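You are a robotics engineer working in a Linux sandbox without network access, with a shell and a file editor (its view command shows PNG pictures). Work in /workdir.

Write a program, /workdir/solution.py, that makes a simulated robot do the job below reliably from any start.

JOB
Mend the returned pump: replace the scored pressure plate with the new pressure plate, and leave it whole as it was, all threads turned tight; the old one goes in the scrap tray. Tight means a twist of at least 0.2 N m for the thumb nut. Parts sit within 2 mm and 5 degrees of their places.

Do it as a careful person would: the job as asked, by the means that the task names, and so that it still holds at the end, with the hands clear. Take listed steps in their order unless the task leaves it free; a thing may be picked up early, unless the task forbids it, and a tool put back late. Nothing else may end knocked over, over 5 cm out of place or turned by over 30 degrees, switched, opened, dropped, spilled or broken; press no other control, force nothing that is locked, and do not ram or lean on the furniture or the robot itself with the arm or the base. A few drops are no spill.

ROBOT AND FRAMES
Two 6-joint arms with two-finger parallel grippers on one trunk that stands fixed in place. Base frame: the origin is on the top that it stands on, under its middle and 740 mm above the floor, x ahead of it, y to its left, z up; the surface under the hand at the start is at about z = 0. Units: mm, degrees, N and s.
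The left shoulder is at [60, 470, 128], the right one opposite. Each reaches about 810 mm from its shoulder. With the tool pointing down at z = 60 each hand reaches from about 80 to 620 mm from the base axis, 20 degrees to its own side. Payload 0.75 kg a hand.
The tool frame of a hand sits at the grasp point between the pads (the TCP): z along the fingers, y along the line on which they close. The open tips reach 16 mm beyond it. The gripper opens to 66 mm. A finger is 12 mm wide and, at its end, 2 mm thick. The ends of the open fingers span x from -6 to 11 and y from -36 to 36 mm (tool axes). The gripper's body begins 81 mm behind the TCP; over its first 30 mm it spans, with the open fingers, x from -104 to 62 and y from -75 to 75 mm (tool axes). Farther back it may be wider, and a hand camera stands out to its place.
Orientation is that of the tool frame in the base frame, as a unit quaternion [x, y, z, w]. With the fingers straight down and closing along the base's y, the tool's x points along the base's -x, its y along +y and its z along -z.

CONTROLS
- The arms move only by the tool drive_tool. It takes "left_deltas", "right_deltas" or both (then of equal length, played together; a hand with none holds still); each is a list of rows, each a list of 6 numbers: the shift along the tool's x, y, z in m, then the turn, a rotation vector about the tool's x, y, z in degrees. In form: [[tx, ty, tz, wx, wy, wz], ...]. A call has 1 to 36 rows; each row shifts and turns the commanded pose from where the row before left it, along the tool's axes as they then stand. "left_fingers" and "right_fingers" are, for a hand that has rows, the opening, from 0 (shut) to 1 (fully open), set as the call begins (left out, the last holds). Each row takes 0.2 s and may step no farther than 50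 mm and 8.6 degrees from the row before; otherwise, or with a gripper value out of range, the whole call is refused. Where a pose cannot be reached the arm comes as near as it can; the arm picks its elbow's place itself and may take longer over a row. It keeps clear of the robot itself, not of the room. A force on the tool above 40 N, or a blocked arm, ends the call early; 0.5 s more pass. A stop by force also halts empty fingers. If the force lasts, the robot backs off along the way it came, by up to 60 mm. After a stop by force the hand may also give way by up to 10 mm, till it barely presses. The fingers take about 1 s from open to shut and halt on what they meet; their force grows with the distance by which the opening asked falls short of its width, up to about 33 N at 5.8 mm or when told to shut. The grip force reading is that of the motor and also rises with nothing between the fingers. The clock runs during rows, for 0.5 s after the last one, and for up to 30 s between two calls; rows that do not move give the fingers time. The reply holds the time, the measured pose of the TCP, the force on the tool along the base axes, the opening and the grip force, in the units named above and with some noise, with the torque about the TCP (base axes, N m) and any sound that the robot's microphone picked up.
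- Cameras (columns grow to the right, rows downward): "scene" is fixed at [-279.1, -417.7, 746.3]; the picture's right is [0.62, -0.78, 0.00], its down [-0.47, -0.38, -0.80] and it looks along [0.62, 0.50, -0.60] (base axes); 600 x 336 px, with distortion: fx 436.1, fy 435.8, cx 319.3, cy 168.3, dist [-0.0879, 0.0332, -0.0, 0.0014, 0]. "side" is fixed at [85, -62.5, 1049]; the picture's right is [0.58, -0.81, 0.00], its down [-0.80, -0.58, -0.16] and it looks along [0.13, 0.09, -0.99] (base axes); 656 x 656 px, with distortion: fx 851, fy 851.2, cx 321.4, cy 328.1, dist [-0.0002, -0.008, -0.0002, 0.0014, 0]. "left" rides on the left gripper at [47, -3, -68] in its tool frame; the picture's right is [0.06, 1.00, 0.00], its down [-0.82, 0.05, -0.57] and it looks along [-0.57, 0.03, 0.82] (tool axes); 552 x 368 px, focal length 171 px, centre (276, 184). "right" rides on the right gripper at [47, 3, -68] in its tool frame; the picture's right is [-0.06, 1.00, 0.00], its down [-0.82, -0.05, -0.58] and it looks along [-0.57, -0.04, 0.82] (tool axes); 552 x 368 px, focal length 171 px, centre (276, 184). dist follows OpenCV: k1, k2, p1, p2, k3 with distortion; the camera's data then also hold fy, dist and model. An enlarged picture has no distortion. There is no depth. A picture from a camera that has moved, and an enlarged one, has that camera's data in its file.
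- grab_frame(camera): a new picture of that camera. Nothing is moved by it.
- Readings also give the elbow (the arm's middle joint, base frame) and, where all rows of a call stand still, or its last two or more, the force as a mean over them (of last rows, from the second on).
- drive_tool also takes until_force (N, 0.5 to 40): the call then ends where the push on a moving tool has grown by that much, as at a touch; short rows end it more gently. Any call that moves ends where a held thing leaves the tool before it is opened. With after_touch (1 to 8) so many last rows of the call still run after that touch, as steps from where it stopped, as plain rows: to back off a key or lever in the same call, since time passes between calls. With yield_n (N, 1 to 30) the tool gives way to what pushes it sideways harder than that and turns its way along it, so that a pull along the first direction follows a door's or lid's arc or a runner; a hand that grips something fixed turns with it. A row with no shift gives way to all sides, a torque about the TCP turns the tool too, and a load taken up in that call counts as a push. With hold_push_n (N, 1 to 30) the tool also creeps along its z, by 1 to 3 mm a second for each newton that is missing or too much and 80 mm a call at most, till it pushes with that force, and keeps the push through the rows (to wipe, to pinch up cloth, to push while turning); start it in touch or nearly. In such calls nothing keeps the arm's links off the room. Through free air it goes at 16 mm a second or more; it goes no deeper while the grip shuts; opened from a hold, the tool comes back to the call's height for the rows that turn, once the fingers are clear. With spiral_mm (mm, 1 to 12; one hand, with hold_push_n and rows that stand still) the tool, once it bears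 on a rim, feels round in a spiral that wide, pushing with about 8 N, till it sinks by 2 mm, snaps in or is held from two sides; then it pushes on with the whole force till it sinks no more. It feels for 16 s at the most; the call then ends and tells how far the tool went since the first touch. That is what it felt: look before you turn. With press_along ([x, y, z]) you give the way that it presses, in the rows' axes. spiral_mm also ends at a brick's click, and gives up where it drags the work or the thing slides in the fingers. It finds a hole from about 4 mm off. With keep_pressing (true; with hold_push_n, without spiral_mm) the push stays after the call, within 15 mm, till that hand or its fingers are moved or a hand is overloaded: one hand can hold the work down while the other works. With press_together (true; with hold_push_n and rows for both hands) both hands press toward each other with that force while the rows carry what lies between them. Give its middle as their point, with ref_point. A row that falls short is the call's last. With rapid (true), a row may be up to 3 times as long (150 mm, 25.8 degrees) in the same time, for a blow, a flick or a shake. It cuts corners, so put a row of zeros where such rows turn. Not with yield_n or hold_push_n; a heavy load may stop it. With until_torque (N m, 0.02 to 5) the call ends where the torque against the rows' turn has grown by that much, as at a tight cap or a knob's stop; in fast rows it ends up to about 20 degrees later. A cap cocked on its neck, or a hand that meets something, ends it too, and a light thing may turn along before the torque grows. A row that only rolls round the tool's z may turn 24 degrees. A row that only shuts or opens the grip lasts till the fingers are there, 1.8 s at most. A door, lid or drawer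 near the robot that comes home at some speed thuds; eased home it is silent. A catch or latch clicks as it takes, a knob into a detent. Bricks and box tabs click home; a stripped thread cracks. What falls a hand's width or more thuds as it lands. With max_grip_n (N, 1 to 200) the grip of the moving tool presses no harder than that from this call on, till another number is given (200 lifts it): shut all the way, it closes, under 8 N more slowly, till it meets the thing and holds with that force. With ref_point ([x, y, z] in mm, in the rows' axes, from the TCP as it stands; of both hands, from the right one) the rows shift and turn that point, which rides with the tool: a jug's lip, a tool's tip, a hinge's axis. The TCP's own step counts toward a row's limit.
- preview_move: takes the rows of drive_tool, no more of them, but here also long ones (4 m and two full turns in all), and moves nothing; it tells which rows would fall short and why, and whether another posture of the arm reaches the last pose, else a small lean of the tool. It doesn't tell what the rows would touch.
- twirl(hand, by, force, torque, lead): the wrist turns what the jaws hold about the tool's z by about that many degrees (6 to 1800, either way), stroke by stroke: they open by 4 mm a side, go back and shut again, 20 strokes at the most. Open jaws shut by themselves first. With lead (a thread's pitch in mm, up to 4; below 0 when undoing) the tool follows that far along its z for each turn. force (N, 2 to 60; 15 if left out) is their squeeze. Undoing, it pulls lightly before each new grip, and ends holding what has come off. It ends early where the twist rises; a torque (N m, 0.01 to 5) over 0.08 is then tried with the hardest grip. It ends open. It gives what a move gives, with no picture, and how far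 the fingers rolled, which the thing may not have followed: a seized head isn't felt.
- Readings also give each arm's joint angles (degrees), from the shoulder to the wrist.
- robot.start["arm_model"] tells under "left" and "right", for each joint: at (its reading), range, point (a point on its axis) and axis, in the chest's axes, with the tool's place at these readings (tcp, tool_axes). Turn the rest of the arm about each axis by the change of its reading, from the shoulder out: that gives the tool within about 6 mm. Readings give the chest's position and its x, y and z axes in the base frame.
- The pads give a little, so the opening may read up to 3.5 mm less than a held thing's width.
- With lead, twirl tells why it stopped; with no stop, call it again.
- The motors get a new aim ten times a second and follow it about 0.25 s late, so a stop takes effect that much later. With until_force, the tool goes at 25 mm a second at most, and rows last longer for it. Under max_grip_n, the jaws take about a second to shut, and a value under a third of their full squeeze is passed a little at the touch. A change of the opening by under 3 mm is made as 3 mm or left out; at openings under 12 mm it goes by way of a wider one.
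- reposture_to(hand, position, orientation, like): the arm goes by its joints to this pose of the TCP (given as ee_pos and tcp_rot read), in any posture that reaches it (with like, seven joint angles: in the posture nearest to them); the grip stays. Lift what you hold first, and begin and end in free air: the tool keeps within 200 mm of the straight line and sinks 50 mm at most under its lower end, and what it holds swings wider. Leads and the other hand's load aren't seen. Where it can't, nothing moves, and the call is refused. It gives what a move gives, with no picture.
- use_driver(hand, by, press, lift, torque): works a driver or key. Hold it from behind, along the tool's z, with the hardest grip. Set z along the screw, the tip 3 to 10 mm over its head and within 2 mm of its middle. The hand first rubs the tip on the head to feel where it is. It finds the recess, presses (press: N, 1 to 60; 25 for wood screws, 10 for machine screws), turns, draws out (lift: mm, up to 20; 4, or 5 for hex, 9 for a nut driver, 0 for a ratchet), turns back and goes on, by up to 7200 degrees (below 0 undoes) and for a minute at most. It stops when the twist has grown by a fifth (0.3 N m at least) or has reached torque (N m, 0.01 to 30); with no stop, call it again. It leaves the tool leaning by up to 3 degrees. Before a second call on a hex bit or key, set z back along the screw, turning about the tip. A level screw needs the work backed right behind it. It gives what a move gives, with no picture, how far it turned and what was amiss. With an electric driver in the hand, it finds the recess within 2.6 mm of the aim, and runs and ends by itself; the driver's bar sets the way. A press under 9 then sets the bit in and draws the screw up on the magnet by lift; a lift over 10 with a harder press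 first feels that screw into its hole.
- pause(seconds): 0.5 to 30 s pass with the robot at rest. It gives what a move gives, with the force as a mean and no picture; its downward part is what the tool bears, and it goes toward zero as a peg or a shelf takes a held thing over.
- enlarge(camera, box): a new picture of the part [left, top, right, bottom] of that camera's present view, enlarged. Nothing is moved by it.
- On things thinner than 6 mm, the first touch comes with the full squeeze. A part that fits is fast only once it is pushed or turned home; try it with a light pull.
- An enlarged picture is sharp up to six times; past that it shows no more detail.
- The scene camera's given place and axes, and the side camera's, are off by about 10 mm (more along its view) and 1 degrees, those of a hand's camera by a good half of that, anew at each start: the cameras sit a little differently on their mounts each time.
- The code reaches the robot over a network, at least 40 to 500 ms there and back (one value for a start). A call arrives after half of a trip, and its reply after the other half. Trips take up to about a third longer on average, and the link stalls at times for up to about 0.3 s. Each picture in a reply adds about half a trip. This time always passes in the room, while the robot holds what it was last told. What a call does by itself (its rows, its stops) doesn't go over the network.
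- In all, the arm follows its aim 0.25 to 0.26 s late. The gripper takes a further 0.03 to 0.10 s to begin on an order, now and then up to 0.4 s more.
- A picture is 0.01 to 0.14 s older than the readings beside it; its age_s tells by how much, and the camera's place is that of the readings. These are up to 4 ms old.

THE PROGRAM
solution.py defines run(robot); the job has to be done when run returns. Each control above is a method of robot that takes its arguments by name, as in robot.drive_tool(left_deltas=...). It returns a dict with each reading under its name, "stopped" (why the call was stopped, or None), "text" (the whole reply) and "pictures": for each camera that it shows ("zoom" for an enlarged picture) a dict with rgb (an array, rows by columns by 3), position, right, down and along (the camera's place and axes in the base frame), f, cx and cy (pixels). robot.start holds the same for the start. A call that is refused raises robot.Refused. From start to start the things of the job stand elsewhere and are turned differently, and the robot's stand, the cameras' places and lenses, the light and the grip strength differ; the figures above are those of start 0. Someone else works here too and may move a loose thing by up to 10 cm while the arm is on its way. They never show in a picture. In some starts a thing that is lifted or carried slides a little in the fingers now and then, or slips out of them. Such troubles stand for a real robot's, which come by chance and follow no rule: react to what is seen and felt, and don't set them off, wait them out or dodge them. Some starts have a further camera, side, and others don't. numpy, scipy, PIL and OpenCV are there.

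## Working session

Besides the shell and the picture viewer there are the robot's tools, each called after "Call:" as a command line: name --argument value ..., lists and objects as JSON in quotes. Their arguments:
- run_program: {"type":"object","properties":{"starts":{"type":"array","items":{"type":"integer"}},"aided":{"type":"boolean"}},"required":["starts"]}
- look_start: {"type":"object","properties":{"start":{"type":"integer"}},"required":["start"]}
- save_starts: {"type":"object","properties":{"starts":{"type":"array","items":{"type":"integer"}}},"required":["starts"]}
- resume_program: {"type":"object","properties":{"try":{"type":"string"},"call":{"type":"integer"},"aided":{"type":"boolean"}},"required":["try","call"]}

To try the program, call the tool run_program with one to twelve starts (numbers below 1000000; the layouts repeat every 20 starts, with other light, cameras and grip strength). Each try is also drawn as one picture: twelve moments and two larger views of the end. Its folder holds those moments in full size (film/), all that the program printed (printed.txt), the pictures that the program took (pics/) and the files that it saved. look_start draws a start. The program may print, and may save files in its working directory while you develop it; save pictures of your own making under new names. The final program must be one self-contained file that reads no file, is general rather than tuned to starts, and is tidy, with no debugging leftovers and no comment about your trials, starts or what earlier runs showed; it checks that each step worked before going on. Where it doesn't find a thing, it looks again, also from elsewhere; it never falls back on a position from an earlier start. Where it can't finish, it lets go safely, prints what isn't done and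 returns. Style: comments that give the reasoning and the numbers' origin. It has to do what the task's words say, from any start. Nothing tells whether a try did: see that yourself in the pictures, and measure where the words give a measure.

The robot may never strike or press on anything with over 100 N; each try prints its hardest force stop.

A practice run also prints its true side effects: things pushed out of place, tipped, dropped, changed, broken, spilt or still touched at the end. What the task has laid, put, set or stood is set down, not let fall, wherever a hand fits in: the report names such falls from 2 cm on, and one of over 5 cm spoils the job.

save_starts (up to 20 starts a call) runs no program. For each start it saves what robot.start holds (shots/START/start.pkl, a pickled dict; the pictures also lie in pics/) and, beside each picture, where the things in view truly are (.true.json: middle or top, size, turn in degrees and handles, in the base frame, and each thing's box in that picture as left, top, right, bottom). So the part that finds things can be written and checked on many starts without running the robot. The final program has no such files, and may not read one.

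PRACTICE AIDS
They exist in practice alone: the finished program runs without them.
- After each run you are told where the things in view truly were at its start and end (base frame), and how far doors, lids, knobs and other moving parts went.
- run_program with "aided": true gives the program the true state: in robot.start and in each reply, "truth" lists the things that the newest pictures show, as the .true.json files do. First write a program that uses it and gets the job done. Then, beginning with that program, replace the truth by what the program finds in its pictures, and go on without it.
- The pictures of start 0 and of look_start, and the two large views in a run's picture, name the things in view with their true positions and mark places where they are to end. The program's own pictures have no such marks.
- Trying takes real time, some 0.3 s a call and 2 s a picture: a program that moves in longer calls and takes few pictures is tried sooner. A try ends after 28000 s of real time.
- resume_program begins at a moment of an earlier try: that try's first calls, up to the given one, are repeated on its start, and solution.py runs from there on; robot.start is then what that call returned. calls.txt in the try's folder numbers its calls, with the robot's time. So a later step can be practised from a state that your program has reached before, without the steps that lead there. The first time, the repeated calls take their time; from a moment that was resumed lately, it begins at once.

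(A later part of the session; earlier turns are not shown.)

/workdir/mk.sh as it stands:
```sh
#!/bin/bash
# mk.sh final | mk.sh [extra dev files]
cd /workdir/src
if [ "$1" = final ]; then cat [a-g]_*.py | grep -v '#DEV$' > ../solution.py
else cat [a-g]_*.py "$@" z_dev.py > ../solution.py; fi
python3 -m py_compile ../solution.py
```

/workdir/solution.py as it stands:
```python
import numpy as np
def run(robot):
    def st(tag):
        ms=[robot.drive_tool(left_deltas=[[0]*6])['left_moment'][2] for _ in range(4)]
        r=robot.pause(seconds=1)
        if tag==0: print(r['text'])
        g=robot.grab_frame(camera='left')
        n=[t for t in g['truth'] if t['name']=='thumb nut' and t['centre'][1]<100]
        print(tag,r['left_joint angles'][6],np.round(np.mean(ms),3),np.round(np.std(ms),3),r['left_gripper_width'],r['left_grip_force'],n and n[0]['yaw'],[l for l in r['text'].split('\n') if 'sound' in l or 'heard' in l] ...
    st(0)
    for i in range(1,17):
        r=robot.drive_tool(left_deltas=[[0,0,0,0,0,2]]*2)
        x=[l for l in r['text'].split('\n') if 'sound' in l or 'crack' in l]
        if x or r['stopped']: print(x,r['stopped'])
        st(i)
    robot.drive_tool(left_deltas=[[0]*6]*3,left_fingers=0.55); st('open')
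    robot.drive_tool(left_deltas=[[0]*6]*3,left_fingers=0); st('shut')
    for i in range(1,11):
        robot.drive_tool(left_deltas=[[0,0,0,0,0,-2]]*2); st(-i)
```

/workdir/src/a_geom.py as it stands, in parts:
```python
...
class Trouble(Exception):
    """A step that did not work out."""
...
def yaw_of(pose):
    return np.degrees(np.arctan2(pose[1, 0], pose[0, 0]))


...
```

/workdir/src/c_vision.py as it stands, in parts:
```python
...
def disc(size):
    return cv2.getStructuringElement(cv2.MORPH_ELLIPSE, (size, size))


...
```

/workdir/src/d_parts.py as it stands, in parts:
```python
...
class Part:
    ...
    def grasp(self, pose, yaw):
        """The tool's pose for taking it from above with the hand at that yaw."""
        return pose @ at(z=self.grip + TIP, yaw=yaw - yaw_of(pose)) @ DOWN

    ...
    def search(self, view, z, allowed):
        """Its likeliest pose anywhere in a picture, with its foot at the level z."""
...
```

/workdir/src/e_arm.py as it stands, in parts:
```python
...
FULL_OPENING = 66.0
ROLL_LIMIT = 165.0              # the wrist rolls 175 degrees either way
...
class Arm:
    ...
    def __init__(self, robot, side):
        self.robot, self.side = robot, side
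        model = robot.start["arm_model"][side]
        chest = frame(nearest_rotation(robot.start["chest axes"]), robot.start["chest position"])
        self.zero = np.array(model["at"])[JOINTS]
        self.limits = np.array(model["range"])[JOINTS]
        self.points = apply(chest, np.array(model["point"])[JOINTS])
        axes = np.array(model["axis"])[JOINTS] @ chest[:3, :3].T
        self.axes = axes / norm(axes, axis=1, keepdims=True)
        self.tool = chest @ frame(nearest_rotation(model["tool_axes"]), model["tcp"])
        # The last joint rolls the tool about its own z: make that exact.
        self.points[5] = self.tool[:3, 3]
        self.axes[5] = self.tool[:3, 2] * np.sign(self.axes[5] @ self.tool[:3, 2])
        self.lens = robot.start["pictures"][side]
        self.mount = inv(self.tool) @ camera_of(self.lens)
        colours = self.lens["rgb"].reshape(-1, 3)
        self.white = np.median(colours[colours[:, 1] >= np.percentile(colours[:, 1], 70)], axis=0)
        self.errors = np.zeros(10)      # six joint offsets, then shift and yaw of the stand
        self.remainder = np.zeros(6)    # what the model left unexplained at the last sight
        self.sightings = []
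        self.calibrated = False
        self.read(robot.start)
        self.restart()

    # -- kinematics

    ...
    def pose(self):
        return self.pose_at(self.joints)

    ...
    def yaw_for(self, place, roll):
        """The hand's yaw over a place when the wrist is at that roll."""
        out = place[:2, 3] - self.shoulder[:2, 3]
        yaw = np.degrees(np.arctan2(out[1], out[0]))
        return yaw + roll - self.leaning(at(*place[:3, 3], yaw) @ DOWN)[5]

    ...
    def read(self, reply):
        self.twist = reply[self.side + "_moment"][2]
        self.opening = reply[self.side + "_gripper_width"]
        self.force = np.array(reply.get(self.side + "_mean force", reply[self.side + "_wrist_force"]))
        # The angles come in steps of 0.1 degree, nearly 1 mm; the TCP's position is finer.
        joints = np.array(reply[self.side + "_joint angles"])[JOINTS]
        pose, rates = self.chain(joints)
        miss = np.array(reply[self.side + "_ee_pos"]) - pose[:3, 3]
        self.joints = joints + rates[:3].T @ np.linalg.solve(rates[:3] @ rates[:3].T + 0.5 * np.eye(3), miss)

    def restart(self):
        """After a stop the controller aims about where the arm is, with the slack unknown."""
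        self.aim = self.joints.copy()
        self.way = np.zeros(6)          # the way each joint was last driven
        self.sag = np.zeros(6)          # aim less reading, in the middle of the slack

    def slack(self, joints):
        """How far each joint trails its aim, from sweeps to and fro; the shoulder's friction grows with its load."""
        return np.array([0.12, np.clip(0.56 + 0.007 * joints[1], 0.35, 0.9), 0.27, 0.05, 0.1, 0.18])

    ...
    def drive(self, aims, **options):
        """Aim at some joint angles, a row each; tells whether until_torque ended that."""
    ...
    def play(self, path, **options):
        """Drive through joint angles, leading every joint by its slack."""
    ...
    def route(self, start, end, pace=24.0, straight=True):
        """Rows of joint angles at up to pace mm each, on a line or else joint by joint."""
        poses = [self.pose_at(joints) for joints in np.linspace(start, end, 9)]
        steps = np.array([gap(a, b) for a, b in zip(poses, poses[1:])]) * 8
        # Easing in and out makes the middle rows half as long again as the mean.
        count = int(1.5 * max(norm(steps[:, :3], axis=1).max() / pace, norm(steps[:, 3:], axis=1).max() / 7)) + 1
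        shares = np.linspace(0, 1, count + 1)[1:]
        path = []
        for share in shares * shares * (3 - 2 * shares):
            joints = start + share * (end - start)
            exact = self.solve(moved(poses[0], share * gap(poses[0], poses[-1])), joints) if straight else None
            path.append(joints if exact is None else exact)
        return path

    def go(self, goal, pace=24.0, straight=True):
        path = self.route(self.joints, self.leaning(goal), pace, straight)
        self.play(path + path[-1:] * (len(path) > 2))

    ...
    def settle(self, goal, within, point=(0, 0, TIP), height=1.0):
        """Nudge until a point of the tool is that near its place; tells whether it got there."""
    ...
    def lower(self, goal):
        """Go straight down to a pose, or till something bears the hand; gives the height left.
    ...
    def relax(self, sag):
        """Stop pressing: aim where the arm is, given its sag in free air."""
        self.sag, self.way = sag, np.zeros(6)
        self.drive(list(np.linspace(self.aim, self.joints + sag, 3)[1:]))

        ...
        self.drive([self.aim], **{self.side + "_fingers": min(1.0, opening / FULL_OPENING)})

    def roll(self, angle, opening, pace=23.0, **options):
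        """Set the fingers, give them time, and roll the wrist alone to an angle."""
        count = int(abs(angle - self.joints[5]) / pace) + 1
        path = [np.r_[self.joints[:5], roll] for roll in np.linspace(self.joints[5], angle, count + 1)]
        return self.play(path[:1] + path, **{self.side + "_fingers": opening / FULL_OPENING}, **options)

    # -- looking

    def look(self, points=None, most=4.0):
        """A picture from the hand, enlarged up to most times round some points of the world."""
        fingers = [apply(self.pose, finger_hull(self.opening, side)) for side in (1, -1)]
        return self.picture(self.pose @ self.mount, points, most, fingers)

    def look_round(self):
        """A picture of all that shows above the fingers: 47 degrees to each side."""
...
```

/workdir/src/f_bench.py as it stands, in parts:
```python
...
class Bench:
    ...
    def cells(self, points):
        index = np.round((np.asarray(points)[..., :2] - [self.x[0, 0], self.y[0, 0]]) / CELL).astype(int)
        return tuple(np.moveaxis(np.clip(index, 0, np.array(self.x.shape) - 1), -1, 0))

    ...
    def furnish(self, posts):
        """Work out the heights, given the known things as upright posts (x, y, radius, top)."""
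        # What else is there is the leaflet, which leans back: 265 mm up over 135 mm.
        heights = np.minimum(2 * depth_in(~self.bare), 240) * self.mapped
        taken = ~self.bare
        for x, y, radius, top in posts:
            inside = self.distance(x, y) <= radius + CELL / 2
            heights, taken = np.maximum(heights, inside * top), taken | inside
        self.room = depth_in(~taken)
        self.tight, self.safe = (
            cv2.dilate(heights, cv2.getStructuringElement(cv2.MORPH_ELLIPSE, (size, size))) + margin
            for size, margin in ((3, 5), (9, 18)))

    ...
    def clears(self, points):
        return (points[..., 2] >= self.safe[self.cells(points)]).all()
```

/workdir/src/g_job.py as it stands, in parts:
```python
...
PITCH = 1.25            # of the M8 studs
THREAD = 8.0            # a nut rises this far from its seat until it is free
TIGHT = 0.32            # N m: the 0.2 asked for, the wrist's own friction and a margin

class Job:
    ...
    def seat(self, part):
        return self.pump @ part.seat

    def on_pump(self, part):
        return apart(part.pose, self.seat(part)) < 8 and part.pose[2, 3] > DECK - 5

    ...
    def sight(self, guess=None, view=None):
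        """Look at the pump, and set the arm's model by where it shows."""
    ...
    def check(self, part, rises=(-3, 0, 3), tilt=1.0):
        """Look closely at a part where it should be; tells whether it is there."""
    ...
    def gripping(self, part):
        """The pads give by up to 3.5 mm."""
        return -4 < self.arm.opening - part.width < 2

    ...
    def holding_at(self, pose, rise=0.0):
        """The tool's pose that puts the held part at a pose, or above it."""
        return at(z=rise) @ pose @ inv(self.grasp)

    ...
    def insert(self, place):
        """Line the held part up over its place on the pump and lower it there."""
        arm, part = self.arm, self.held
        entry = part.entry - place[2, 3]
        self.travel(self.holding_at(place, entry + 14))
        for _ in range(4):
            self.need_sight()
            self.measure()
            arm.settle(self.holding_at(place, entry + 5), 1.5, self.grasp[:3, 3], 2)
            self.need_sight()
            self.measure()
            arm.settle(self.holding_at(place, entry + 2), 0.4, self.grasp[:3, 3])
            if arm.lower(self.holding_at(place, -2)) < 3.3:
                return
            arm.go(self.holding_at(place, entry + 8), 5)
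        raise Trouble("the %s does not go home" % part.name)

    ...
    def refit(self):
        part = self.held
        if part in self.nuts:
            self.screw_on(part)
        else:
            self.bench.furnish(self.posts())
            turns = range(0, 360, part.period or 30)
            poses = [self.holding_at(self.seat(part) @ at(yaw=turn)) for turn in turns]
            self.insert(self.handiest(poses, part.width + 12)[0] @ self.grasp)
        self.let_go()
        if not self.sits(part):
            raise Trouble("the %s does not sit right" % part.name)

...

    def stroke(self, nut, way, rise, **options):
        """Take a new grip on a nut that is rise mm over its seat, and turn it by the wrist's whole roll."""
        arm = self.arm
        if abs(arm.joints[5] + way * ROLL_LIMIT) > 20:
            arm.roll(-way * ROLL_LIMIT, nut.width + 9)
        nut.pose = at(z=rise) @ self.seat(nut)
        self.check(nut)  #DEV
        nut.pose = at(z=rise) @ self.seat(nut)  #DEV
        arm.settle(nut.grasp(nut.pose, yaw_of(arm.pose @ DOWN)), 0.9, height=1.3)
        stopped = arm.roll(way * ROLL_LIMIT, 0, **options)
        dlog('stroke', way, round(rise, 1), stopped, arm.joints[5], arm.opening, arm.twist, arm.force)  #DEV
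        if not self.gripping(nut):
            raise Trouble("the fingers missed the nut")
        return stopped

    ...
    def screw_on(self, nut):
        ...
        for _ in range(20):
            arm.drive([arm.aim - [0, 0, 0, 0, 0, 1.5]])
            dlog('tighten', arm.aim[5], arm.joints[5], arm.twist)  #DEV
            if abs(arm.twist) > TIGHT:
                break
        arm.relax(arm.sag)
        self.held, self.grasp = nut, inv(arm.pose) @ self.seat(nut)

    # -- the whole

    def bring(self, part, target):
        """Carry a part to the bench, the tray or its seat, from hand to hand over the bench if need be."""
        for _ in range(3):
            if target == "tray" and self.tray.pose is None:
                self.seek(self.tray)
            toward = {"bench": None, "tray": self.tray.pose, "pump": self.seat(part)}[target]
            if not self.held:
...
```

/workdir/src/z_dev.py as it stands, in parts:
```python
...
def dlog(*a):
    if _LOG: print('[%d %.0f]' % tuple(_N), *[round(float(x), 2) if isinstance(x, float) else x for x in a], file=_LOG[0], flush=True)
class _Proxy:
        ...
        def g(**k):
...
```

Call:
resume_program --try "011_start0" --call 495 --aided true

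```text
start 0: the program ran to its end; ended at 962 s after 202 calls; force stops 0; side effects: rp nut is still touched; picture: runs/012_start0/film.png
truly, at the start (base frame, mm): new pressure plate middle [235.0, -118.0, 15.0], turned -7.0 degrees; pump cover middle [315.0, 100.0, 97.0], turned -90.0 degrees; thumb nut middle [315.0, 152.0, 115.0], turned -90.0 degrees; thumb nut middle [315.0, 48.0, 115.0], turned -90.0 degrees; scrap top [370.0, -190.0, 4.0], turned -90.0 degrees; leaflet middle [520.0, 170.0, 133.0], turned -92.0 degrees; scrap tray middle [370.0, -190.0, 14.0], turned -90.0 degrees
truly, at the end (base frame, mm): new pressure plate middle [315.0, 100.0, 81.0], turned 90.0 degrees; pump cover middle [315.0, 100.0, 97.0], turned -90.0 degrees; thumb nut middle [226.0, 239.0, 8.0], turned -63.0 degrees; thumb nut middle [315.0, 48.0, 115.0], turned 134.0 degrees; scored pressure plate middle [351.0, -188.0, 19.0], turned -75.0 degrees; scrap top [370.0, -190.0, 4.0], turned -90.0 degrees; leaflet middle [520.0, 170.0, 133.0], turned -92.0 degrees; scrap tray middle [370.0, -190.0, 14.0], turned -90.0 degrees
t: 802.2
left_ee_pos: [313.5, 34.4, 128.4]
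left_tcp_rot: [0.739, 0.672, 0.012, 0.038]
left_wrist_force: [2.0, -2.6, 1.4]
left_mean force: [1.47, -2.35, 1.93]
left_moment: [0.19, 0.22, -0.06]
left_gripper_width: 24.1
left_grip_force: 33.6
left_joint angles: [60.7, 27.8, 0.0, 69.5, -2.4, 78.8, -34.4]
left_elbow: [154.0, 302.0, 366.0]
right_ee_pos: [208.5, -415.6, 282.5]
right_tcp_rot: [-0.02, 0.999, -0.044, 0.006]
right_wrist_force: [0.1, -0.1, -0.3]
right_mean force: [0.02, 0.1, -0.46]
right_moment: [0.02, -0.01, 0.03]
right_gripper_width: 36.3
right_grip_force: 0.0
right_joint angles: [26.2, -36.0, 0.0, 111.3, -5.1, 106.1, 22.6]
right_elbow: [-55.1, -527.2, 406.1]
chest position: [0.1, 0.0, 128.0]
chest axes: [[1.0, 0.0, 0.0], [0.0, 1.0, 0.0], [0.0, 0.0, 1.0]]
0 -34.4 -0.112 0.024 24.1 33.6 139.0 []
1 -36.9 0.085 0.029 24.3 33.3 138.0 []
2 -40.4 0.138 0.019 24.1 32.7 136.0 []
3 -44.7 0.175 0.029 24.1 32.7 132.0 []
4 -48.5 0.238 0.025 24.1 33.3 130.0 []
5 -51.7 0.265 0.027 24.1 33.2 128.0 []
6 -55.7 0.32 0.034 24.3 32.8 126.0 []
7 -59.1 0.415 0.023 24.4 33.5 124.0 []
8 -63.5 0.335 0.021 24.6 32.6 123.0 []
9 -67.6 0.322 0.02 24.8 33.4 122.0 []
10 -73.0 0.09 0.01 24.6 33.3 122.0 []
11 -76.3 0.135 0.027 24.3 32.7 122.0 []
12 -80.2 0.19 0.021 24.0 33.6 122.0 []
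13 -83.6 0.245 0.018 24.0 32.9 122.0 []
14 -88.6 0.093 0.023 23.4 33.5 122.0 []
15 -90.9 0.495 0.032 23.4 33.3 121.0 []
16 -97.4 0.015 0.011 22.3 33.5 121.0 []
open -97.5 -0.012 0.019 36.3 0.1 121.0 []
shut -97.2 0.062 0.026 24.8 32.6 121.0 []
-1 -94.0 -0.078 0.022 24.4 32.8 121.0 []
-2 -90.5 -0.17 0.019 24.3 33.3 121.0 []
-3 -87.0 -0.232 0.029 24.3 33.4 121.0 []
-4 -83.4 -0.322 0.018 24.4 33.0 122.0 []
-5 -79.6 -0.365 0.032 24.4 33.5 123.0 []
-6 -75.6 -0.305 0.022 24.6 32.8 124.0 []
-7 -71.3 -0.285 0.025 24.8 33.1 125.0 []
-8 -66.8 -0.2 0.041 24.3 33.2 126.0 []
-9 -62.7 -0.272 0.038 24.3 32.8 129.0 []
-10 -58.4 -0.18 0.017 24.3 33.1 134.0 []
```

```bash
cd /workdir && python3 - <<'E'
p='src/e_arm.py'; s=open(p).read()
a=s.index("    def roll(self"); b=s.index("    # -- looking")
s=s[:a]+'''    def roll(self, angle, opening, pace=21.0, **options):
        """Set the fingers, give them time, and roll the wrist alone to an angle."""
        count = int(abs(angle - self.joints[5]) / pace) + 1
        path = [np.r_[self.joints[:5], roll] for roll in np.linspace(self.joints[5], angle, count + 1)]
        stopped = self.play(path[:1] + path, **{self.side + "_fingers": opening / FULL_OPENING}, **options)
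        if opening and self.adrift:
            # A free wrist has no sag in its roll, so it shows where the controller aims.
            self.aim[5], self.sag[5], self.adrift = self.joints[5] + self.way[5] * self.slack(self.joints)[5], 0, False
        return stopped

    def mean_twist(self, count):
        """The torque about the upright; one reading scatters by 0.025 N m."""
        return np.mean([self.robot.pause(seconds=0.5)[self.side + "_moment"][2] for _ in range(count)])

'''+s[b:]
s=s.replace("        self.twist = reply[self.side + \"_moment\"][2]\n","")
s=s.replace("        self.read(robot.start)\n        self.restart()\n","        self.read(robot.start)\n        self.restart()\n        self.adrift = False\n")
s=s.replace("        self.aim = self.joints.copy()\n","        self.aim, self.adrift = self.joints.copy(), True\n")
s=s.replace("axis=1).max() / 7))","axis=1).max() / 6))")
open(p,'w').write(s)

p='src/g_job.py'; s=open(p).read()
a=s.index("    def stroke(self"); b=s.index("    # -- the whole")
s=s[:a]+'''    def regrip(self, nut, roll):
        """Open round a nut on its stud, roll the wrist, and centre on the nut; gives its height over its seat."""
        arm = self.arm
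        arm.roll(roll, nut.width + 9)
        if not (self.check(nut) and self.on_pump(nut)):
            raise Trouble("a nut is not on its stud")
        nut.pose = at(*nut.pose[:3, 3])
        arm.settle(nut.grasp(nut.pose, yaw_of(arm.pose @ DOWN)), 0.9, height=1.3)
        return nut.pose[2, 3] - nut.seat[2, 3]

    def turn(self, nut, roll, **options):
        stopped = self.arm.roll(roll, 0, **options)
        dlog('turn', stopped, self.arm.joints[5], self.arm.opening, self.arm.force)  #DEV
        if not self.gripping(nut):
            raise Trouble("the fingers missed the nut")
        return stopped

    def unscrew(self, nut):
        """Turn a nut, a whole roll of the wrist at a time, till it follows a light pull."""
        arm, rise = self.arm, nut.pose[2, 3] - nut.seat[2, 3]
        for _ in range(12):
            self.turn(nut, ROLL_LIMIT)
            if rise + PITCH > THREAD - 0.5:
                before, sag = arm.pose, arm.sag
                arm.go(at(z=7) @ before, 4)
                dlog('pull', rise, arm.pose[2, 3] - before[2, 3], arm.force)  #DEV
                if arm.pose[2, 3] - before[2, 3] > 3.5:
                    nut.pose = arm.pose @ inv(before) @ nut.pose
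                    return
                arm.relax(sag)
            rise = self.regrip(nut, -ROLL_LIMIT)
        raise Trouble("a nut does not come off")

    def start_nut(self, nut):
        """Set the held nut on its stud and turn it under a light push, so that the thread takes."""
        arm = self.arm
        start = at(z=THREAD) @ self.seat(nut)
        self.insert(start @ at(yaw=arm.yaw_for(start, ROLL_LIMIT - 5) - yaw_of(self.holding_at(start) @ DOWN)))
        nut.pose, self.held, sag = start, None, arm.sag
        arm.go(at(z=-1.5) @ arm.pose, 4)
        if not self.turn(nut, -ROLL_LIMIT, pace=15, until_torque=SNUG):
            arm.relax(sag)

    def run_down(self, nut):
        """Turn a nut down till it is snug, which must be on its seat and not in a crossed thread."""
        rise = self.regrip(nut, ROLL_LIMIT)
        for _ in range(12):
            snug = self.turn(nut, -ROLL_LIMIT, pace=21 if rise > 2 * PITCH else 10, until_torque=SNUG)
            rise = self.regrip(nut, ROLL_LIMIT)
            if snug and rise < 1.5:
                return
        raise Trouble("a nut does not run down its stud")

    def tighten(self, nut):
        """Turn a snug nut in small steps; the pads slip before the thread can come to harm."""
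        arm, most = self.arm, 0.0
        for _ in range(4):
            arm.roll(arm.joints[5] - 8, nut.width + 9)
            friction, peak = max(0.02, arm.mean_twist(6)), 0.0
            self.turn(nut, arm.joints[5] - 6)
            for _ in range(16):
                arm.drive([arm.aim - [0, 0, 0, 0, 0, 3]])
                twist = arm.mean_twist(2 if peak < 0.2 else 5) - friction
                peak = max(peak, twist)
                dlog('tighten', arm.aim[5] - arm.joints[5], arm.opening, friction, twist)  #DEV
                if twist > TIGHT or twist < peak - 0.08:
                    break
            most = max(most, peak)
            if most > TIGHT_ENOUGH:
                return arm.drive([np.r_[arm.aim[:5], arm.joints[5]]])
            self.regrip(nut, ROLL_LIMIT)
        raise Trouble("a nut took only %.2f N m" % most)

'''+s[b:]
s=s.replace('''            self.screw_on(part)
''','''            self.start_nut(part)
            self.run_down(part)
            self.tighten(part)
            self.held, self.grasp = part, inv(self.arm.pose) @ self.seat(part)
''')
s=s.replace("turns = range(0, 360, part.period or 30)","turns = range(0, 360, 180 if part.period == 180 else 30)")
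s=s.replace('''TIGHT = 0.32            # N m: the 0.2 asked for, the wrist's own friction and a margin''','''SNUG = 0.12             # N m: well above what a free nut takes
TIGHT = 0.31            # N m: the 0.2 asked for, and a margin for the readings
TIGHT_ENOUGH = 0.25     # where the pads slip before that''')
s=s.replace('''            if arm.lower(self.holding_at(place, -2)) < 3.3:
                return
''','''            if arm.lower(self.holding_at(place, 2.5)) < 1:
                # Spring and ring have over 2 mm of play round the boss: centre them just before they land.
                if part in (self.spring, self.ring):
                    self.sight()
                    arm.settle(self.holding_at(place, 1.8), 0.4, self.grasp[:3, 3])
                if arm.lower(self.holding_at(place, -2)) < 3.3:
                    return
''')
open(p,'w').write(s)

p='src/f_bench.py'; s=open(p).read()
s=s.replace('''        self.tight, self.safe = (
            cv2.dilate(heights, cv2.getStructuringElement(cv2.MORPH_ELLIPSE, (size, size))) + margin
            for size, margin in ((3, 5), (9, 18)))''','''        self.tight, self.safe = (cv2.dilate(np.where(heights > 0, heights + margin, -10), disc(size))
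                                 for size, margin in ((3, 5), (9, 18)))''')
s=s.replace("return (points[..., 2] >= self.safe[self.cells(points)]).all()","return (points[..., 2] >= np.maximum(self.safe[self.cells(points)], 18)).all()")
open(p,'w').write(s)
E
./mk.sh; grep -B7 -E "sits (plate|backing)" runs/011_start8/log.txt | grep -E "lower|sits" | cut -c1-120 | sed -n '6,20p'
python3 - <<'E'
import pickle,glob
for f in sorted(glob.glob('/workdir/runs/011*/calls.pkl')):
    d=pickle.load(open(f,'rb')); g=sorted(c[2].get('left_grip_force',0) for c in d['calls']); print(f,g[-len(g)//6])
E
```

```text
[369 649] sits plate spring [ -0.1  -1.3   0.8   1.8  -2.  149.8]
[399 695]     lower 3.0 [ 0.3 -0.6  4.2 -0.1 -0.   0. ] [-0.9 -0.7  1.8]
[400 696]     lower 3.0 [-0.6  0.3  0.7  0.1  0.1 -0. ] [-1.2  1.7  3.4]
[401 697]     lower 0.7 [-0.6  0.3  0.6  0.1  0.1 -0. ] [-0.4 -0.8  4.7]
[402 698]     lower 0.6 [-0.6  0.3  0.6  0.1  0.1 -0.1] [-1.9  1.9  7. ]
[403 699]     lower 0.6 [ 1.1 -0.5  0.5 -0.3 -0.1  0.1] [ 0.  -0.7  8.2]
[408 704] sits plate spring [  1.1  -1.4   0.1   1.3   0.1 -59.8]
[440 751]     lower 2.0 [-0.5 -0.5  1.3  0.1  0.2 -0. ] [-0.2 -0.8  5.6]
[441 752]     lower 1.3 [-0.2 -0.3  1.2 -0.5 -0.3  0.1] [ 2.1 -5.2  2.3]
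[442 753]     lower 1.2 [-0.   0.6  1.3 -0.2 -0.2 -0. ] [-3.4  2.4  6.1]
[443 753]     lower 1.3 [ 0.2  0.3  1.3  0.   0.  -0.1] [-3.3  5.   7.6]
[444 754]     lower 1.3 [ 0.3  0.2  1.2 -0.  -0.   0.1] [-2.4  2.2 12. ]
[449 759] sits plate spring [ 0.6  0.1 -0.2 -0.8 -0.1 90.1]
[470 788]     lower 3.0 [ 0.  -1.   9.9 -0.  -0.   0. ] [ 2.6 -3.9 -0.9]
[471 789]     lower 3.0 [ 0.5  0.4  7.8 -0.1 -0.1  0.1] [ 0.  -1.   2.3]
/workdir/runs/011_start0/calls.pkl 33.1
/workdir/runs/011_start13/calls.pkl 33.1
/workdir/runs/011_start6/calls.pkl 32.9
/workdir/runs/011_start8/calls.pkl 33.0
```

```bash
cd /workdir && python3 - <<'E'
p='src/g_job.py'; s=open(p).read()
a=s.index("            if arm.lower(self.holding_at(place, 2.5)) < 1:"); b=s.index("            arm.go(self.holding_at(place, entry + 8), 5)")
s=s[:a]+'''            if part is not self.spring:
                if arm.lower(self.holding_at(place, -2)) < 3.3:
                    return
            elif arm.lower(self.holding_at(place, 1.5)) < 1:
                # The spring has over 2 mm of play round the boss, and a hand that presses wanders.
                self.sight()
                arm.settle(self.holding_at(place, 1), 0.4, self.grasp[:3, 3])
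                return
'''+s[b:]
open(p,'w').write(s)
E
./mk.sh
```

```text
(no output)
```

Call:
run_program --starts '[1,2,3,4,5,7,9,10,11,12,14,15]' --aided true

```text
start 1: the program ran to its end; ended at 1394 s after 684 calls; force stops 0; side effects: none; picture: runs/013_start1/film.png
truly, at the start (base frame, mm): new pressure plate middle [144.0, -186.0, 15.0], turned -94.0 degrees; pump cover middle [315.0, 50.0, 97.0], turned -90.0 degrees; thumb nut middle [315.0, 102.0, 115.0], turned -90.0 degrees; thumb nut middle [315.0, -2.0, 115.0], turned -90.0 degrees; scrap top [370.0, -240.0, 4.0], turned -90.0 degrees; scrap tray middle [370.0, -240.0, 14.0], turned -90.0 degrees; leaflet middle [550.0, 62.0, 133.0], turned -99.0 degrees
truly, at the end (base frame, mm): new pressure plate middle [315.0, 50.0, 81.0], turned 90.0 degrees; pump cover middle [314.0, 50.0, 97.0], turned 90.0 degrees; thumb nut middle [315.0, 102.0, 115.0], turned 16.0 degrees; thumb nut middle [315.0, -2.0, 115.0], turned 56.0 degrees; scored pressure plate middle [367.0, -238.0, 19.0], turned -41.0 degrees; scrap top [370.0, -240.0, 4.0], turned -90.0 degrees; scrap tray middle [370.0, -240.0, 14.0], turned -90.0 degrees
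The pump is mended.

start 2: the program ran to its end; ended at 1032 s after 622 calls; force stops 0; side effects: none; picture: runs/013_start2/film.png
truly, at the start (base frame, mm): new pressure plate middle [188.0, -16.0, 15.0], turned 76.0 degrees; pump cover middle [315.0, 100.0, 97.0], turned -90.0 degrees; thumb nut middle [315.0, 152.0, 115.0], turned -90.0 degrees; thumb nut middle [315.0, 48.0, 115.0], turned -90.0 degrees; scrap top [370.0, -190.0, 4.0], turned -90.0 degrees; scrap tray middle [370.0, -190.0, 14.0], turned -90.0 degrees; leaflet middle [562.0, 173.0, 133.0], turned -93.0 degrees
truly, at the end (base frame, mm): new pressure plate middle [315.0, 100.0, 81.0], turned 90.0 degrees; pump cover middle [316.0, 100.0, 97.0], turned -90.0 degrees; thumb nut middle [315.0, 152.0, 115.0], turned 32.0 degrees; thumb nut middle [315.0, 48.0, 115.0], turned -37.0 degrees; scored pressure plate middle [371.0, -190.0, 19.0], turned -133.0 degrees; scrap top [371.0, -189.0, 4.0], turned -90.0 degrees; scrap tray middle [371.0, -189.0, 14.0], turned -90.0 degrees
The pump is mended.

start 3: the program ran to its end; ended at 1106 s after 707 calls; force stops 1, the hardest at 58 N; side effects: none; picture: runs/013_start3/film.png
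truly, at the start (base frame, mm): new pressure plate middle [158.0, 26.0, 15.0], turned -27.0 degrees; pump cover middle [315.0, 50.0, 97.0], turned -90.0 degrees; thumb nut middle [315.0, 102.0, 115.0], turned -90.0 degrees; thumb nut middle [315.0, -2.0, 115.0], turned -90.0 degrees; scrap top [370.0, -240.0, 4.0], turned -90.0 degrees; scrap tray middle [370.0, -240.0, 14.0], turned -90.0 degrees; leaflet middle [520.0, 116.0, 133.0], turned -75.0 degrees
truly, at the end (base frame, mm): new pressure plate middle [315.0, 50.0, 81.0], turned 90.0 degrees; pump cover middle [315.0, 49.0, 97.0], turned -90.0 degrees; thumb nut middle [315.0, 102.0, 115.0], turned -4.0 degrees; thumb nut middle [315.0, -2.0, 115.0], turned 38.0 degrees; scored pressure plate middle [371.0, -240.0, 19.0], turned -32.0 degrees; scrap top [371.0, -239.0, 4.0], turned -90.0 degrees; scrap tray middle [371.0, -239.0, 14.0], turned -90.0 degrees
The pump is mended.

start 4: the program ran to its end; ended at 638 s after 325 calls; force stops 0; side effects: rp plate is still touched; picture: runs/013_start4/film.png
truly, at the start (base frame, mm): new pressure plate middle [127.0, 76.0, 15.0], turned 106.0 degrees; pump cover middle [315.0, 150.0, 97.0], turned -90.0 degrees; thumb nut middle [315.0, 202.0, 115.0], turned -90.0 degrees; thumb nut middle [315.0, 98.0, 115.0], turned -90.0 degrees; scrap top [370.0, -140.0, 4.0], turned -90.0 degrees; leaflet middle [509.0, 197.0, 133.0], turned -88.0 degrees
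truly, at the end (base frame, mm): new pressure plate middle [317.0, 152.0, 91.0], turned -129.0 degrees; plate spring middle [213.0, 284.0, 7.0], turned -147.0 degrees; backing ring middle [141.0, 162.0, 4.0], turned -144.0 degrees; pump cover middle [313.0, 453.0, 31.0], turned -88.0 degrees; thumb nut middle [184.0, 223.0, 8.0], turned -29.0 degrees; thumb nut middle [272.0, 317.0, 8.0], turned -58.0 degrees; scored pressure plate middle [371.0, -140.0, 19.0], turned 91.0 degrees; scrap top [370.0, -140.0, 4.0], turned -90.0 degrees; leaflet middle [509.0, 197.0, 133.0], turned -88.0 degrees; scrap tray middle [370.0, -140.0, 14.0], turned -90.0 degrees
go
    path = self.route(self.joints, self.leaning(goal), pace, straight)
                                   ~~~~~~~~~~~~^^^^^^
  File "solution.py", line 650, in leaning
    raise Trouble("a place is out of the %s arm's reach" % self.side)
<run_path>.Trouble: a place is out of the left arm's reach

start 5: the program ran to its end; ended at 1237 s after 690 calls; force stops 0; side effects: none; picture: runs/013_start5/film.png
truly, at the start (base frame, mm): new pressure plate middle [304.0, -46.0, 15.0], turned 115.0 degrees; pump cover middle [215.0, 100.0, 97.0], turned -90.0 degrees; thumb nut middle [215.0, 152.0, 115.0], turned -90.0 degrees; thumb nut middle [215.0, 48.0, 115.0], turned -90.0 degrees; scrap top [152.0, -121.0, 4.0], turned -7.0 degrees; leaflet middle [488.0, 76.0, 133.0], turned -97.0 degrees; scrap tray middle [152.0, -121.0, 14.0], turned -7.0 degrees
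truly, at the end (base frame, mm): new pressure plate middle [215.0, 100.0, 81.0], turned -90.0 degrees; pump cover middle [215.0, 100.0, 97.0], turned -90.0 degrees; thumb nut middle [215.0, 152.0, 115.0], turned 5.0 degrees; thumb nut middle [215.0, 48.0, 115.0], turned -17.0 degrees; scored pressure plate middle [152.0, -120.0, 19.0], turned -11.0 degrees; scrap top [152.0, -120.0, 4.0], turned -7.0 degrees; low stacking crate middle [560.0, -390.0, 55.0], turned -91.0 degrees; scrap tray middle [152.0, -120.0, 14.0], turned -7.0 degrees
The pump is mended.

start 7: the program ran to its end; ended at 1177 s after 633 calls; force stops 0; side effects: none; picture: runs/013_start7/film.png
truly, at the start (base frame, mm): new pressure plate middle [178.0, -71.0, 15.0], turned -33.0 degrees; pump cover middle [265.0, 100.0, 97.0], turned -90.0 degrees; thumb nut middle [265.0, 152.0, 115.0], turned -90.0 degrees; thumb nut middle [265.0, 48.0, 115.0], turned -90.0 degrees; scrap top [320.0, -190.0, 4.0], turned -90.0 degrees; leaflet middle [472.0, 147.0, 133.0], turned -75.0 degrees; scrap tray middle [320.0, -190.0, 14.0], turned -90.0 degrees
truly, at the end (base frame, mm): new pressure plate middle [265.0, 100.0, 81.0], turned -90.0 degrees; pump cover middle [265.0, 100.0, 97.0], turned -90.0 degrees; thumb nut middle [265.0, 152.0, 115.0], turned -31.0 degrees; thumb nut middle [265.0, 48.0, 115.0], turned 117.0 degrees; scored pressure plate middle [322.0, -189.0, 19.0], turned -147.0 degrees; scrap top [321.0, -189.0, 4.0], turned -90.0 degrees; scrap tray middle [321.0, -189.0, 14.0], turned -90.0 degrees; low stacking crate middle [610.0, -390.0, 55.0], turned -91.0 degrees; leaflet middle [472.0, 147.0, 133.0], turned -75.0 degrees
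The pump is mended.

start 9: the program ran to its end; ended at 44 s after 25 calls; force stops 0; side effects: none; picture: runs/013_start9/film.png
truly, at the start (base frame, mm): new pressure plate middle [98.0, 124.0, 15.0], turned 119.0 degrees; pump cover middle [315.0, 150.0, 97.0], turned -90.0 degrees; thumb nut middle [315.0, 202.0, 115.0], turned -90.0 degrees; thumb nut middle [315.0, 98.0, 115.0], turned -90.0 degrees; scrap top [370.0, -140.0, 4.0], turned -90.0 degrees
truly, at the end (base frame, mm): new pressure plate middle [98.0, 124.0, 15.0], turned 119.0 degrees; pump cover middle [315.0, 150.0, 97.0], turned -90.0 degrees; thumb nut middle [315.0, 202.0, 115.0], turned -90.0 degrees; thumb nut middle [315.0, 98.0, 115.0], turned -90.0 degrees; scrap top [370.0, -140.0, 4.0], turned -90.0 degrees; scrap tray middle [370.0, -140.0, 14.0], turned -90.0 degrees; leaflet middle [610.0, 97.0, 133.0], turned -98.0 degrees
evel - pose[2, 3])) @ pose) for pose in (arm.pose, goal))
                ~~~~~~~~~~~^^^^^^^^^^^^^^^^^^^^^^^^^^^^^^^^^^^^^^^^^
  File "solution.py", line 650, in leaning
    raise Trouble("a place is out of the %s arm's reach" % self.side)
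<run_path>.Trouble: a place is out of the right arm's reach

start 10: the program ran to its end; ended at 1092 s after 648 calls; force stops 0; side effects: none; picture: runs/013_start10/film.png
truly, at the start (base frame, mm): new pressure plate middle [398.0, -77.0, 15.0], turned 142.0 degrees; pump cover middle [315.0, 50.0, 97.0], turned -90.0 degrees; thumb nut middle [315.0, 102.0, 115.0], turned -90.0 degrees; thumb nut middle [315.0, -2.0, 115.0], turned -90.0 degrees; scrap top [370.0, -240.0, 4.0], turned -90.0 degrees; scrap tray middle [370.0, -240.0, 14.0], turned -90.0 degrees; leaflet middle [606.0, 65.0, 133.0], turned -104.0 degrees
truly, at the end (base frame, mm): new pressure plate middle [315.0, 50.0, 81.0], turned -90.0 degrees; pump cover middle [315.0, 49.0, 97.0], turned -90.0 degrees; thumb nut middle [315.0, 102.0, 115.0], turned 28.0 degrees; thumb nut middle [315.0, -2.0, 115.0], turned 7.0 degrees; scored pressure plate middle [370.0, -239.0, 19.0], turned -161.0 degrees; scrap top [371.0, -239.0, 4.0], turned -90.0 degrees; scrap tray middle [371.0, -239.0, 14.0], turned -90.0 degrees
The pump is mended.

start 11: the program ran to its end; ended at 1229 s after 900 calls; force stops 0; side effects: none; picture: runs/013_start11/film.png
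truly, at the start (base frame, mm): new pressure plate middle [140.0, 16.0, 15.0], turned -127.0 degrees; pump cover middle [215.0, 150.0, 97.0], turned -90.0 degrees; thumb nut middle [215.0, 202.0, 115.0], turned -90.0 degrees; thumb nut middle [215.0, 98.0, 115.0], turned -90.0 degrees; scrap top [270.0, -140.0, 4.0], turned -90.0 degrees; leaflet middle [501.0, 148.0, 133.0], turned -98.0 degrees; low stacking crate middle [560.0, -340.0, 55.0], turned -91.0 degrees
truly, at the end (base frame, mm): new pressure plate middle [215.0, 150.0, 81.0], turned 90.0 degrees; pump cover middle [215.0, 149.0, 97.0], turned -90.0 degrees; thumb nut middle [215.0, 202.0, 115.0], turned -38.0 degrees; thumb nut middle [215.0, 98.0, 115.0], turned -5.0 degrees; scored pressure plate middle [271.0, -140.0, 19.0], turned -167.0 degrees; scrap top [271.0, -139.0, 4.0], turned -90.0 degrees; scrap tray middle [271.0, -139.0, 14.0], turned -90.0 degrees; leaflet middle [501.0, 148.0, 133.0], turned -98.0 degrees; low stacking crate middle [560.0, -340.0, 55.0], turned -91.0 degrees
The pump is mended.

start 12: the program ran to its end; ended at 1516 s after 892 calls; force stops 1, the hardest at 46 N; side effects: none; picture: runs/013_start12/film.png
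truly, at the start (base frame, mm): new pressure plate middle [309.0, 172.0, 15.0], turned -119.0 degrees; pump cover middle [265.0, 50.0, 97.0], turned -90.0 degrees; thumb nut middle [265.0, 102.0, 115.0], turned -90.0 degrees; thumb nut middle [265.0, -2.0, 115.0], turned -90.0 degrees; scrap top [207.0, -159.0, 4.0], turned -55.0 degrees; leaflet middle [521.0, 82.0, 133.0], turned -87.0 degrees; scrap tray middle [207.0, -159.0, 14.0], turned -55.0 degrees
truly, at the end (base frame, mm): new pressure plate middle [265.0, 50.0, 81.0], turned 91.0 degrees; pump cover middle [266.0, 50.0, 97.0], turned -90.0 degrees; thumb nut middle [176.0, 183.0, 8.0], turned -59.0 degrees; thumb nut middle [265.0, -2.0, 115.0], turned 161.0 degrees; scored pressure plate middle [207.0, -158.0, 19.0], turned -178.0 degrees; scrap top [207.0, -159.0, 4.0], turned -55.0 degrees; scrap tray middle [207.0, -159.0, 14.0], turned -55.0 degrees; leaflet middle [521.0, 82.0, 133.0], turned -87.0 degrees; low stacking crate middle [610.0, -440.0, 55.0], turned -91.0 degrees
):
       ~~~~~~~~~~^^^^^^^^^^^^^^^^^^^^^
  File "solution.py", line 713, in drive
    raise Trouble(reply["stopped"])
<run_path>.Trouble: stopped in row 12 (left hand): the force on the tool passed its limit at 46 N (the readings are from after the stop); the commanded pose is now the measured one

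start 14: the program ran to its end; ended at 1086 s after 631 calls; force stops 0; side effects: none; picture: runs/013_start14/film.png
truly, at the start (base frame, mm): new pressure plate middle [125.0, 169.0, 15.0], turned -122.0 degrees; pump cover middle [315.0, 150.0, 97.0], turned -90.0 degrees; thumb nut middle [315.0, 202.0, 115.0], turned -90.0 degrees; thumb nut middle [315.0, 98.0, 115.0], turned -90.0 degrees; scrap top [370.0, -140.0, 4.0], turned -90.0 degrees; leaflet middle [597.0, 136.0, 133.0], turned -78.0 degrees
truly, at the end (base frame, mm): new pressure plate middle [315.0, 150.0, 81.0], turned -90.0 degrees; pump cover middle [316.0, 150.0, 97.0], turned -90.0 degrees; thumb nut middle [315.0, 202.0, 115.0], turned -22.0 degrees; thumb nut middle [315.0, 98.0, 115.0], turned -63.0 degrees; scored pressure plate middle [372.0, -139.0, 19.0], turned 76.0 degrees; scrap top [372.0, -138.0, 4.0], turned -90.0 degrees; scrap tray middle [372.0, -138.0, 14.0], turned -90.0 degrees
The pump is mended.

start 15: the program ran to its end; ended at 1301 s after 675 calls; force stops 0; side effects: none; picture: runs/013_start15/film.png
truly, at the start (base frame, mm): new pressure plate middle [256.0, 9.0, 15.0], turned -135.0 degrees; pump cover middle [215.0, 150.0, 97.0], turned -90.0 degrees; thumb nut middle [215.0, 202.0, 115.0], turned -90.0 degrees; thumb nut middle [215.0, 98.0, 115.0], turned -90.0 degrees; scrap top [270.0, -140.0, 4.0], turned -90.0 degrees; scrap tray middle [270.0, -140.0, 14.0], turned -90.0 degrees; leaflet middle [448.0, 232.0, 133.0], turned -89.0 degrees
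truly, at the end (base frame, mm): new pressure plate middle [215.0, 150.0, 81.0], turned 90.0 degrees; pump cover middle [215.0, 149.0, 97.0], turned -90.0 degrees; thumb nut middle [215.0, 202.0, 115.0], turned 7.0 degrees; thumb nut middle [215.0, 98.0, 115.0], turned -44.0 degrees; scored pressure plate middle [270.0, -138.0, 19.0], turned 167.0 degrees; scrap top [271.0, -139.0, 4.0], turned -90.0 degrees; leaflet middle [448.0, 232.0, 133.0], turned -89.0 degrees; scrap tray middle [271.0, -139.0, 14.0], turned -90.0 degrees; low stacking crate middle [560.0, -340.0, 55.0], turned -91.0 degrees
The pump is mended.
```

```bash
cd /workdir && cat > dev/sm.py <<'E'
import sys,glob,re
for f in sorted([g for a in sys.argv[1:] for g in glob.glob('/workdir/runs/%s/log.txt'%(a+'*' if len(a)==3 else a))],key=lambda f:(f[14:17],int(re.search(r'start(\d+)',f)[1]))):
    L=open(f).read().split('\n'); st=''; last=''; out=[]; tq=[]; nf=0
    for i,l in enumerate(L):
        m=re.match(r'\[(\d+) \d+\] (.*)',l)
        if m: last=m[1]
        if '=====' in l: st=l.split('===== ')[1]
        if 'settle' in l and 'False' in l: nf+=1
        if 'tighten' in l and m and 'tighten' not in L[i+1]: tq.append(max(float(x.split()[-1]) for x in L[max(0,i-3):i+1] if 'tighten' in x))
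        if re.search(r'Trouble:|Refused:|Error',l): out.append('  %s %s: %s'%(last,st,re.sub(r'.*?(Trouble|Refused): |\(the readings.*|; the commanded.*','',l)[:110]))
        elif '>>' in l and 'torque grew' not in l and not l.endswith('[]'): out.append('  %s %s: %s'%(last,st,l[l.rindex("['"):][:110] if "['" in l else l[-110:]))
        elif m and re.search(r'\] (check|measure) ',l):
            g=re.search(r'(check|measure) ([a-z ]+) \d+ ([\d.]+) (?:[\d.]+ )?(\[.*?\])?',l)
            v=[float(x) for x in g[4][1:-1].split()] if g[4] else [0]*6
            if float(g[3])<0.5 or (g[1]=='measure' and (max(map(abs,v[:3]))>2 or (max(map(abs,v[3:5]))>4))): out.append('  %s %s: %s %s %s %s %s'%(last,st,g[1],g[2],g[3],v,l[l.rindex('] z')+2:] if '] z' in l else ''))
        elif m and re.search(r'\] sight 0\.([0-4]|5[0-5])',l): out.append('  %s %s: %s'%(last,st,m[2][:10]))
    print(f.split('/')[3],'calls',last,'unsettled',nf,'torque',tq); print('\n'.join(out[:14]+['  ...%d more'%(len(out)-14)]*(len(out)>14)),end='\n' if out else '')
E
python3 dev/sm.py 013
```

```text
013_start1 calls 684 unsettled 0 torque [0.32, 0.26]
  129 thumb nut bench: measure thumb nut 0.83 [-0.2, 0.2, 2.4, -0.9, 0.8, -3.7] z134 y44 t1
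  276 new plate pump: stopped in row 9 (right hand): the held thing left the tool
  281 new plate pump: check new plate 0.0 [0, 0, 0, 0, 0, 0] 
  323 new plate pump: measure new plate 0.72 [-0.1, -0.1, -2.3, -0.2, 0.2, 1.3] z101 y90 t1
013_start2 calls 622 unsettled 0 torque [0.37, 0.35]
  235 scored plate tray: check scored plate 0.0 [0, 0, 0, 0, 0, 0] 
013_start3 calls 707 unsettled 0 torque [0.25, 0.25, 0.24, 0.27, 0.32]
  112 thumb nut bench: stopped in row 12 (left hand): the force on the tool passed its limit at 58 N 
013_start4 calls 324 unsettled 2 torque []
  243 scored plate tray: stopped in row 10 (right hand): the held thing left the tool
  248 scored plate tray: check scored plate 0.0 [0, 0, 0, 0, 0, 0] 
  294 new plate pump: measure new plate 0.72 [-0.1, 0.1, -7.2, -0.4, 0.3, -86.3] z94 y-177 t0
  313 new plate pump: ['left hand out of reach, approached as far as the arm can: row 1 (row 1: joint 6 at its end (1 is at the shou
  324 new plate pump: row 33 steps farther than a row can; nothing moved
  324 new plate pump: row 33 steps farther than a row can; nothing moved
  324 new plate pump: a place is out of the left arm's reach
013_start5 calls 690 unsettled 0 torque [0.34, 0.23, 0.38]
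013_start7 calls 633 unsettled 0 torque [0.34, 0.32]
  129 thumb nut bench: ['heard: thud']
  129 thumb nut bench: stopped in row 12 (left hand): the held thing left the tool
  134 thumb nut bench: check thumb nut 0.0 [0, 0, 0, 0, 0, 0] 
  260 scored plate tray: measure scored plate 0.71 [0.1, -0.0, -3.5, -0.1, -0.0, -2.4] z40 y-150 t0
  322 plate spring pump: measure plate spring 0.84 [0.1, 0.3, -4.2, 1.0, -0.4, -15.0] z110 y-161 t1
  541 thumb nut pump: check thumb nut 0.0 [0, 0, 0, 0, 0, 0] 
013_start9 calls 25 unsettled 0 torque []
  25 : a place is out of the right arm's reach
013_start10 calls 648 unsettled 0 torque [0.31, 0.36]
  553 thumb nut pump: measure thumb nut 0.85 [0.1, -0.5, -2.3, -1.6, -0.3, 0.3] z139 y48 t1
013_start11 calls 900 unsettled 10 torque [0.3, 0.28]
  420 new plate pump: the new plate does not go home
013_start12 calls 892 unsettled 0 torque [-0.01, 0.0, 0.02, 0.01]
  126 thumb nut bench: measure thumb nut 0.83 [-0.0, -0.3, 2.2, -1.4, 0.2, -1.1] z137 y45 t2
  239 scored plate tray: check scored plate 0.0 [0, 0, 0, 0, 0, 0] 
  439 thumb nut pump: stopped in row 8 (left hand): the held thing left the tool
  444 thumb nut pump: check thumb nut 0.0 [0, 0, 0, 0, 0, 0] 
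  474 thumb nut pump: check thumb nut 0.47 [0.6, -3.2, -3.7, -0.6, -0.2, -5.2] z115 y130 t180
  724 thumb nut pump: a nut took only 0.04 N m
  797 thumb nut pump: a nut does not come off
  880 thumb nut pump: a nut does not come off
  892 thumb nut pump: stopped in row 12 (left hand): the force on the tool passed its limit at 46 N 
  892 thumb nut pump: stopped in row 12 (left hand): the force on the tool passed its limit at 46 N 
013_start14 calls 631 unsettled 1 torque [0.32, 0.32]
013_start15 calls 675 unsettled 0 torque [0.32, 0.2, 0.43]
  81 thumb nut bench: measure thumb nut 0.79 [0.3, -0.5, 2.1, -0.4, 0.3, -2.0] z136 y46 t0
  165 cover bench: measure cover 0.73 [-1.0, 0.5, -9.5, 0.5, 1.2, 0.3] z44 y-88 t2
  291 new plate pump: measure new plate 0.65 [0.0, 0.1, -4.9, 0.3, -0.1, -7.0] z99 y83 t1
  408 cover pump: measure cover 0.78 [-0.4, 0.1, -6.1, 0.1, 0.7, -0.1] z157 y-90 t0
```

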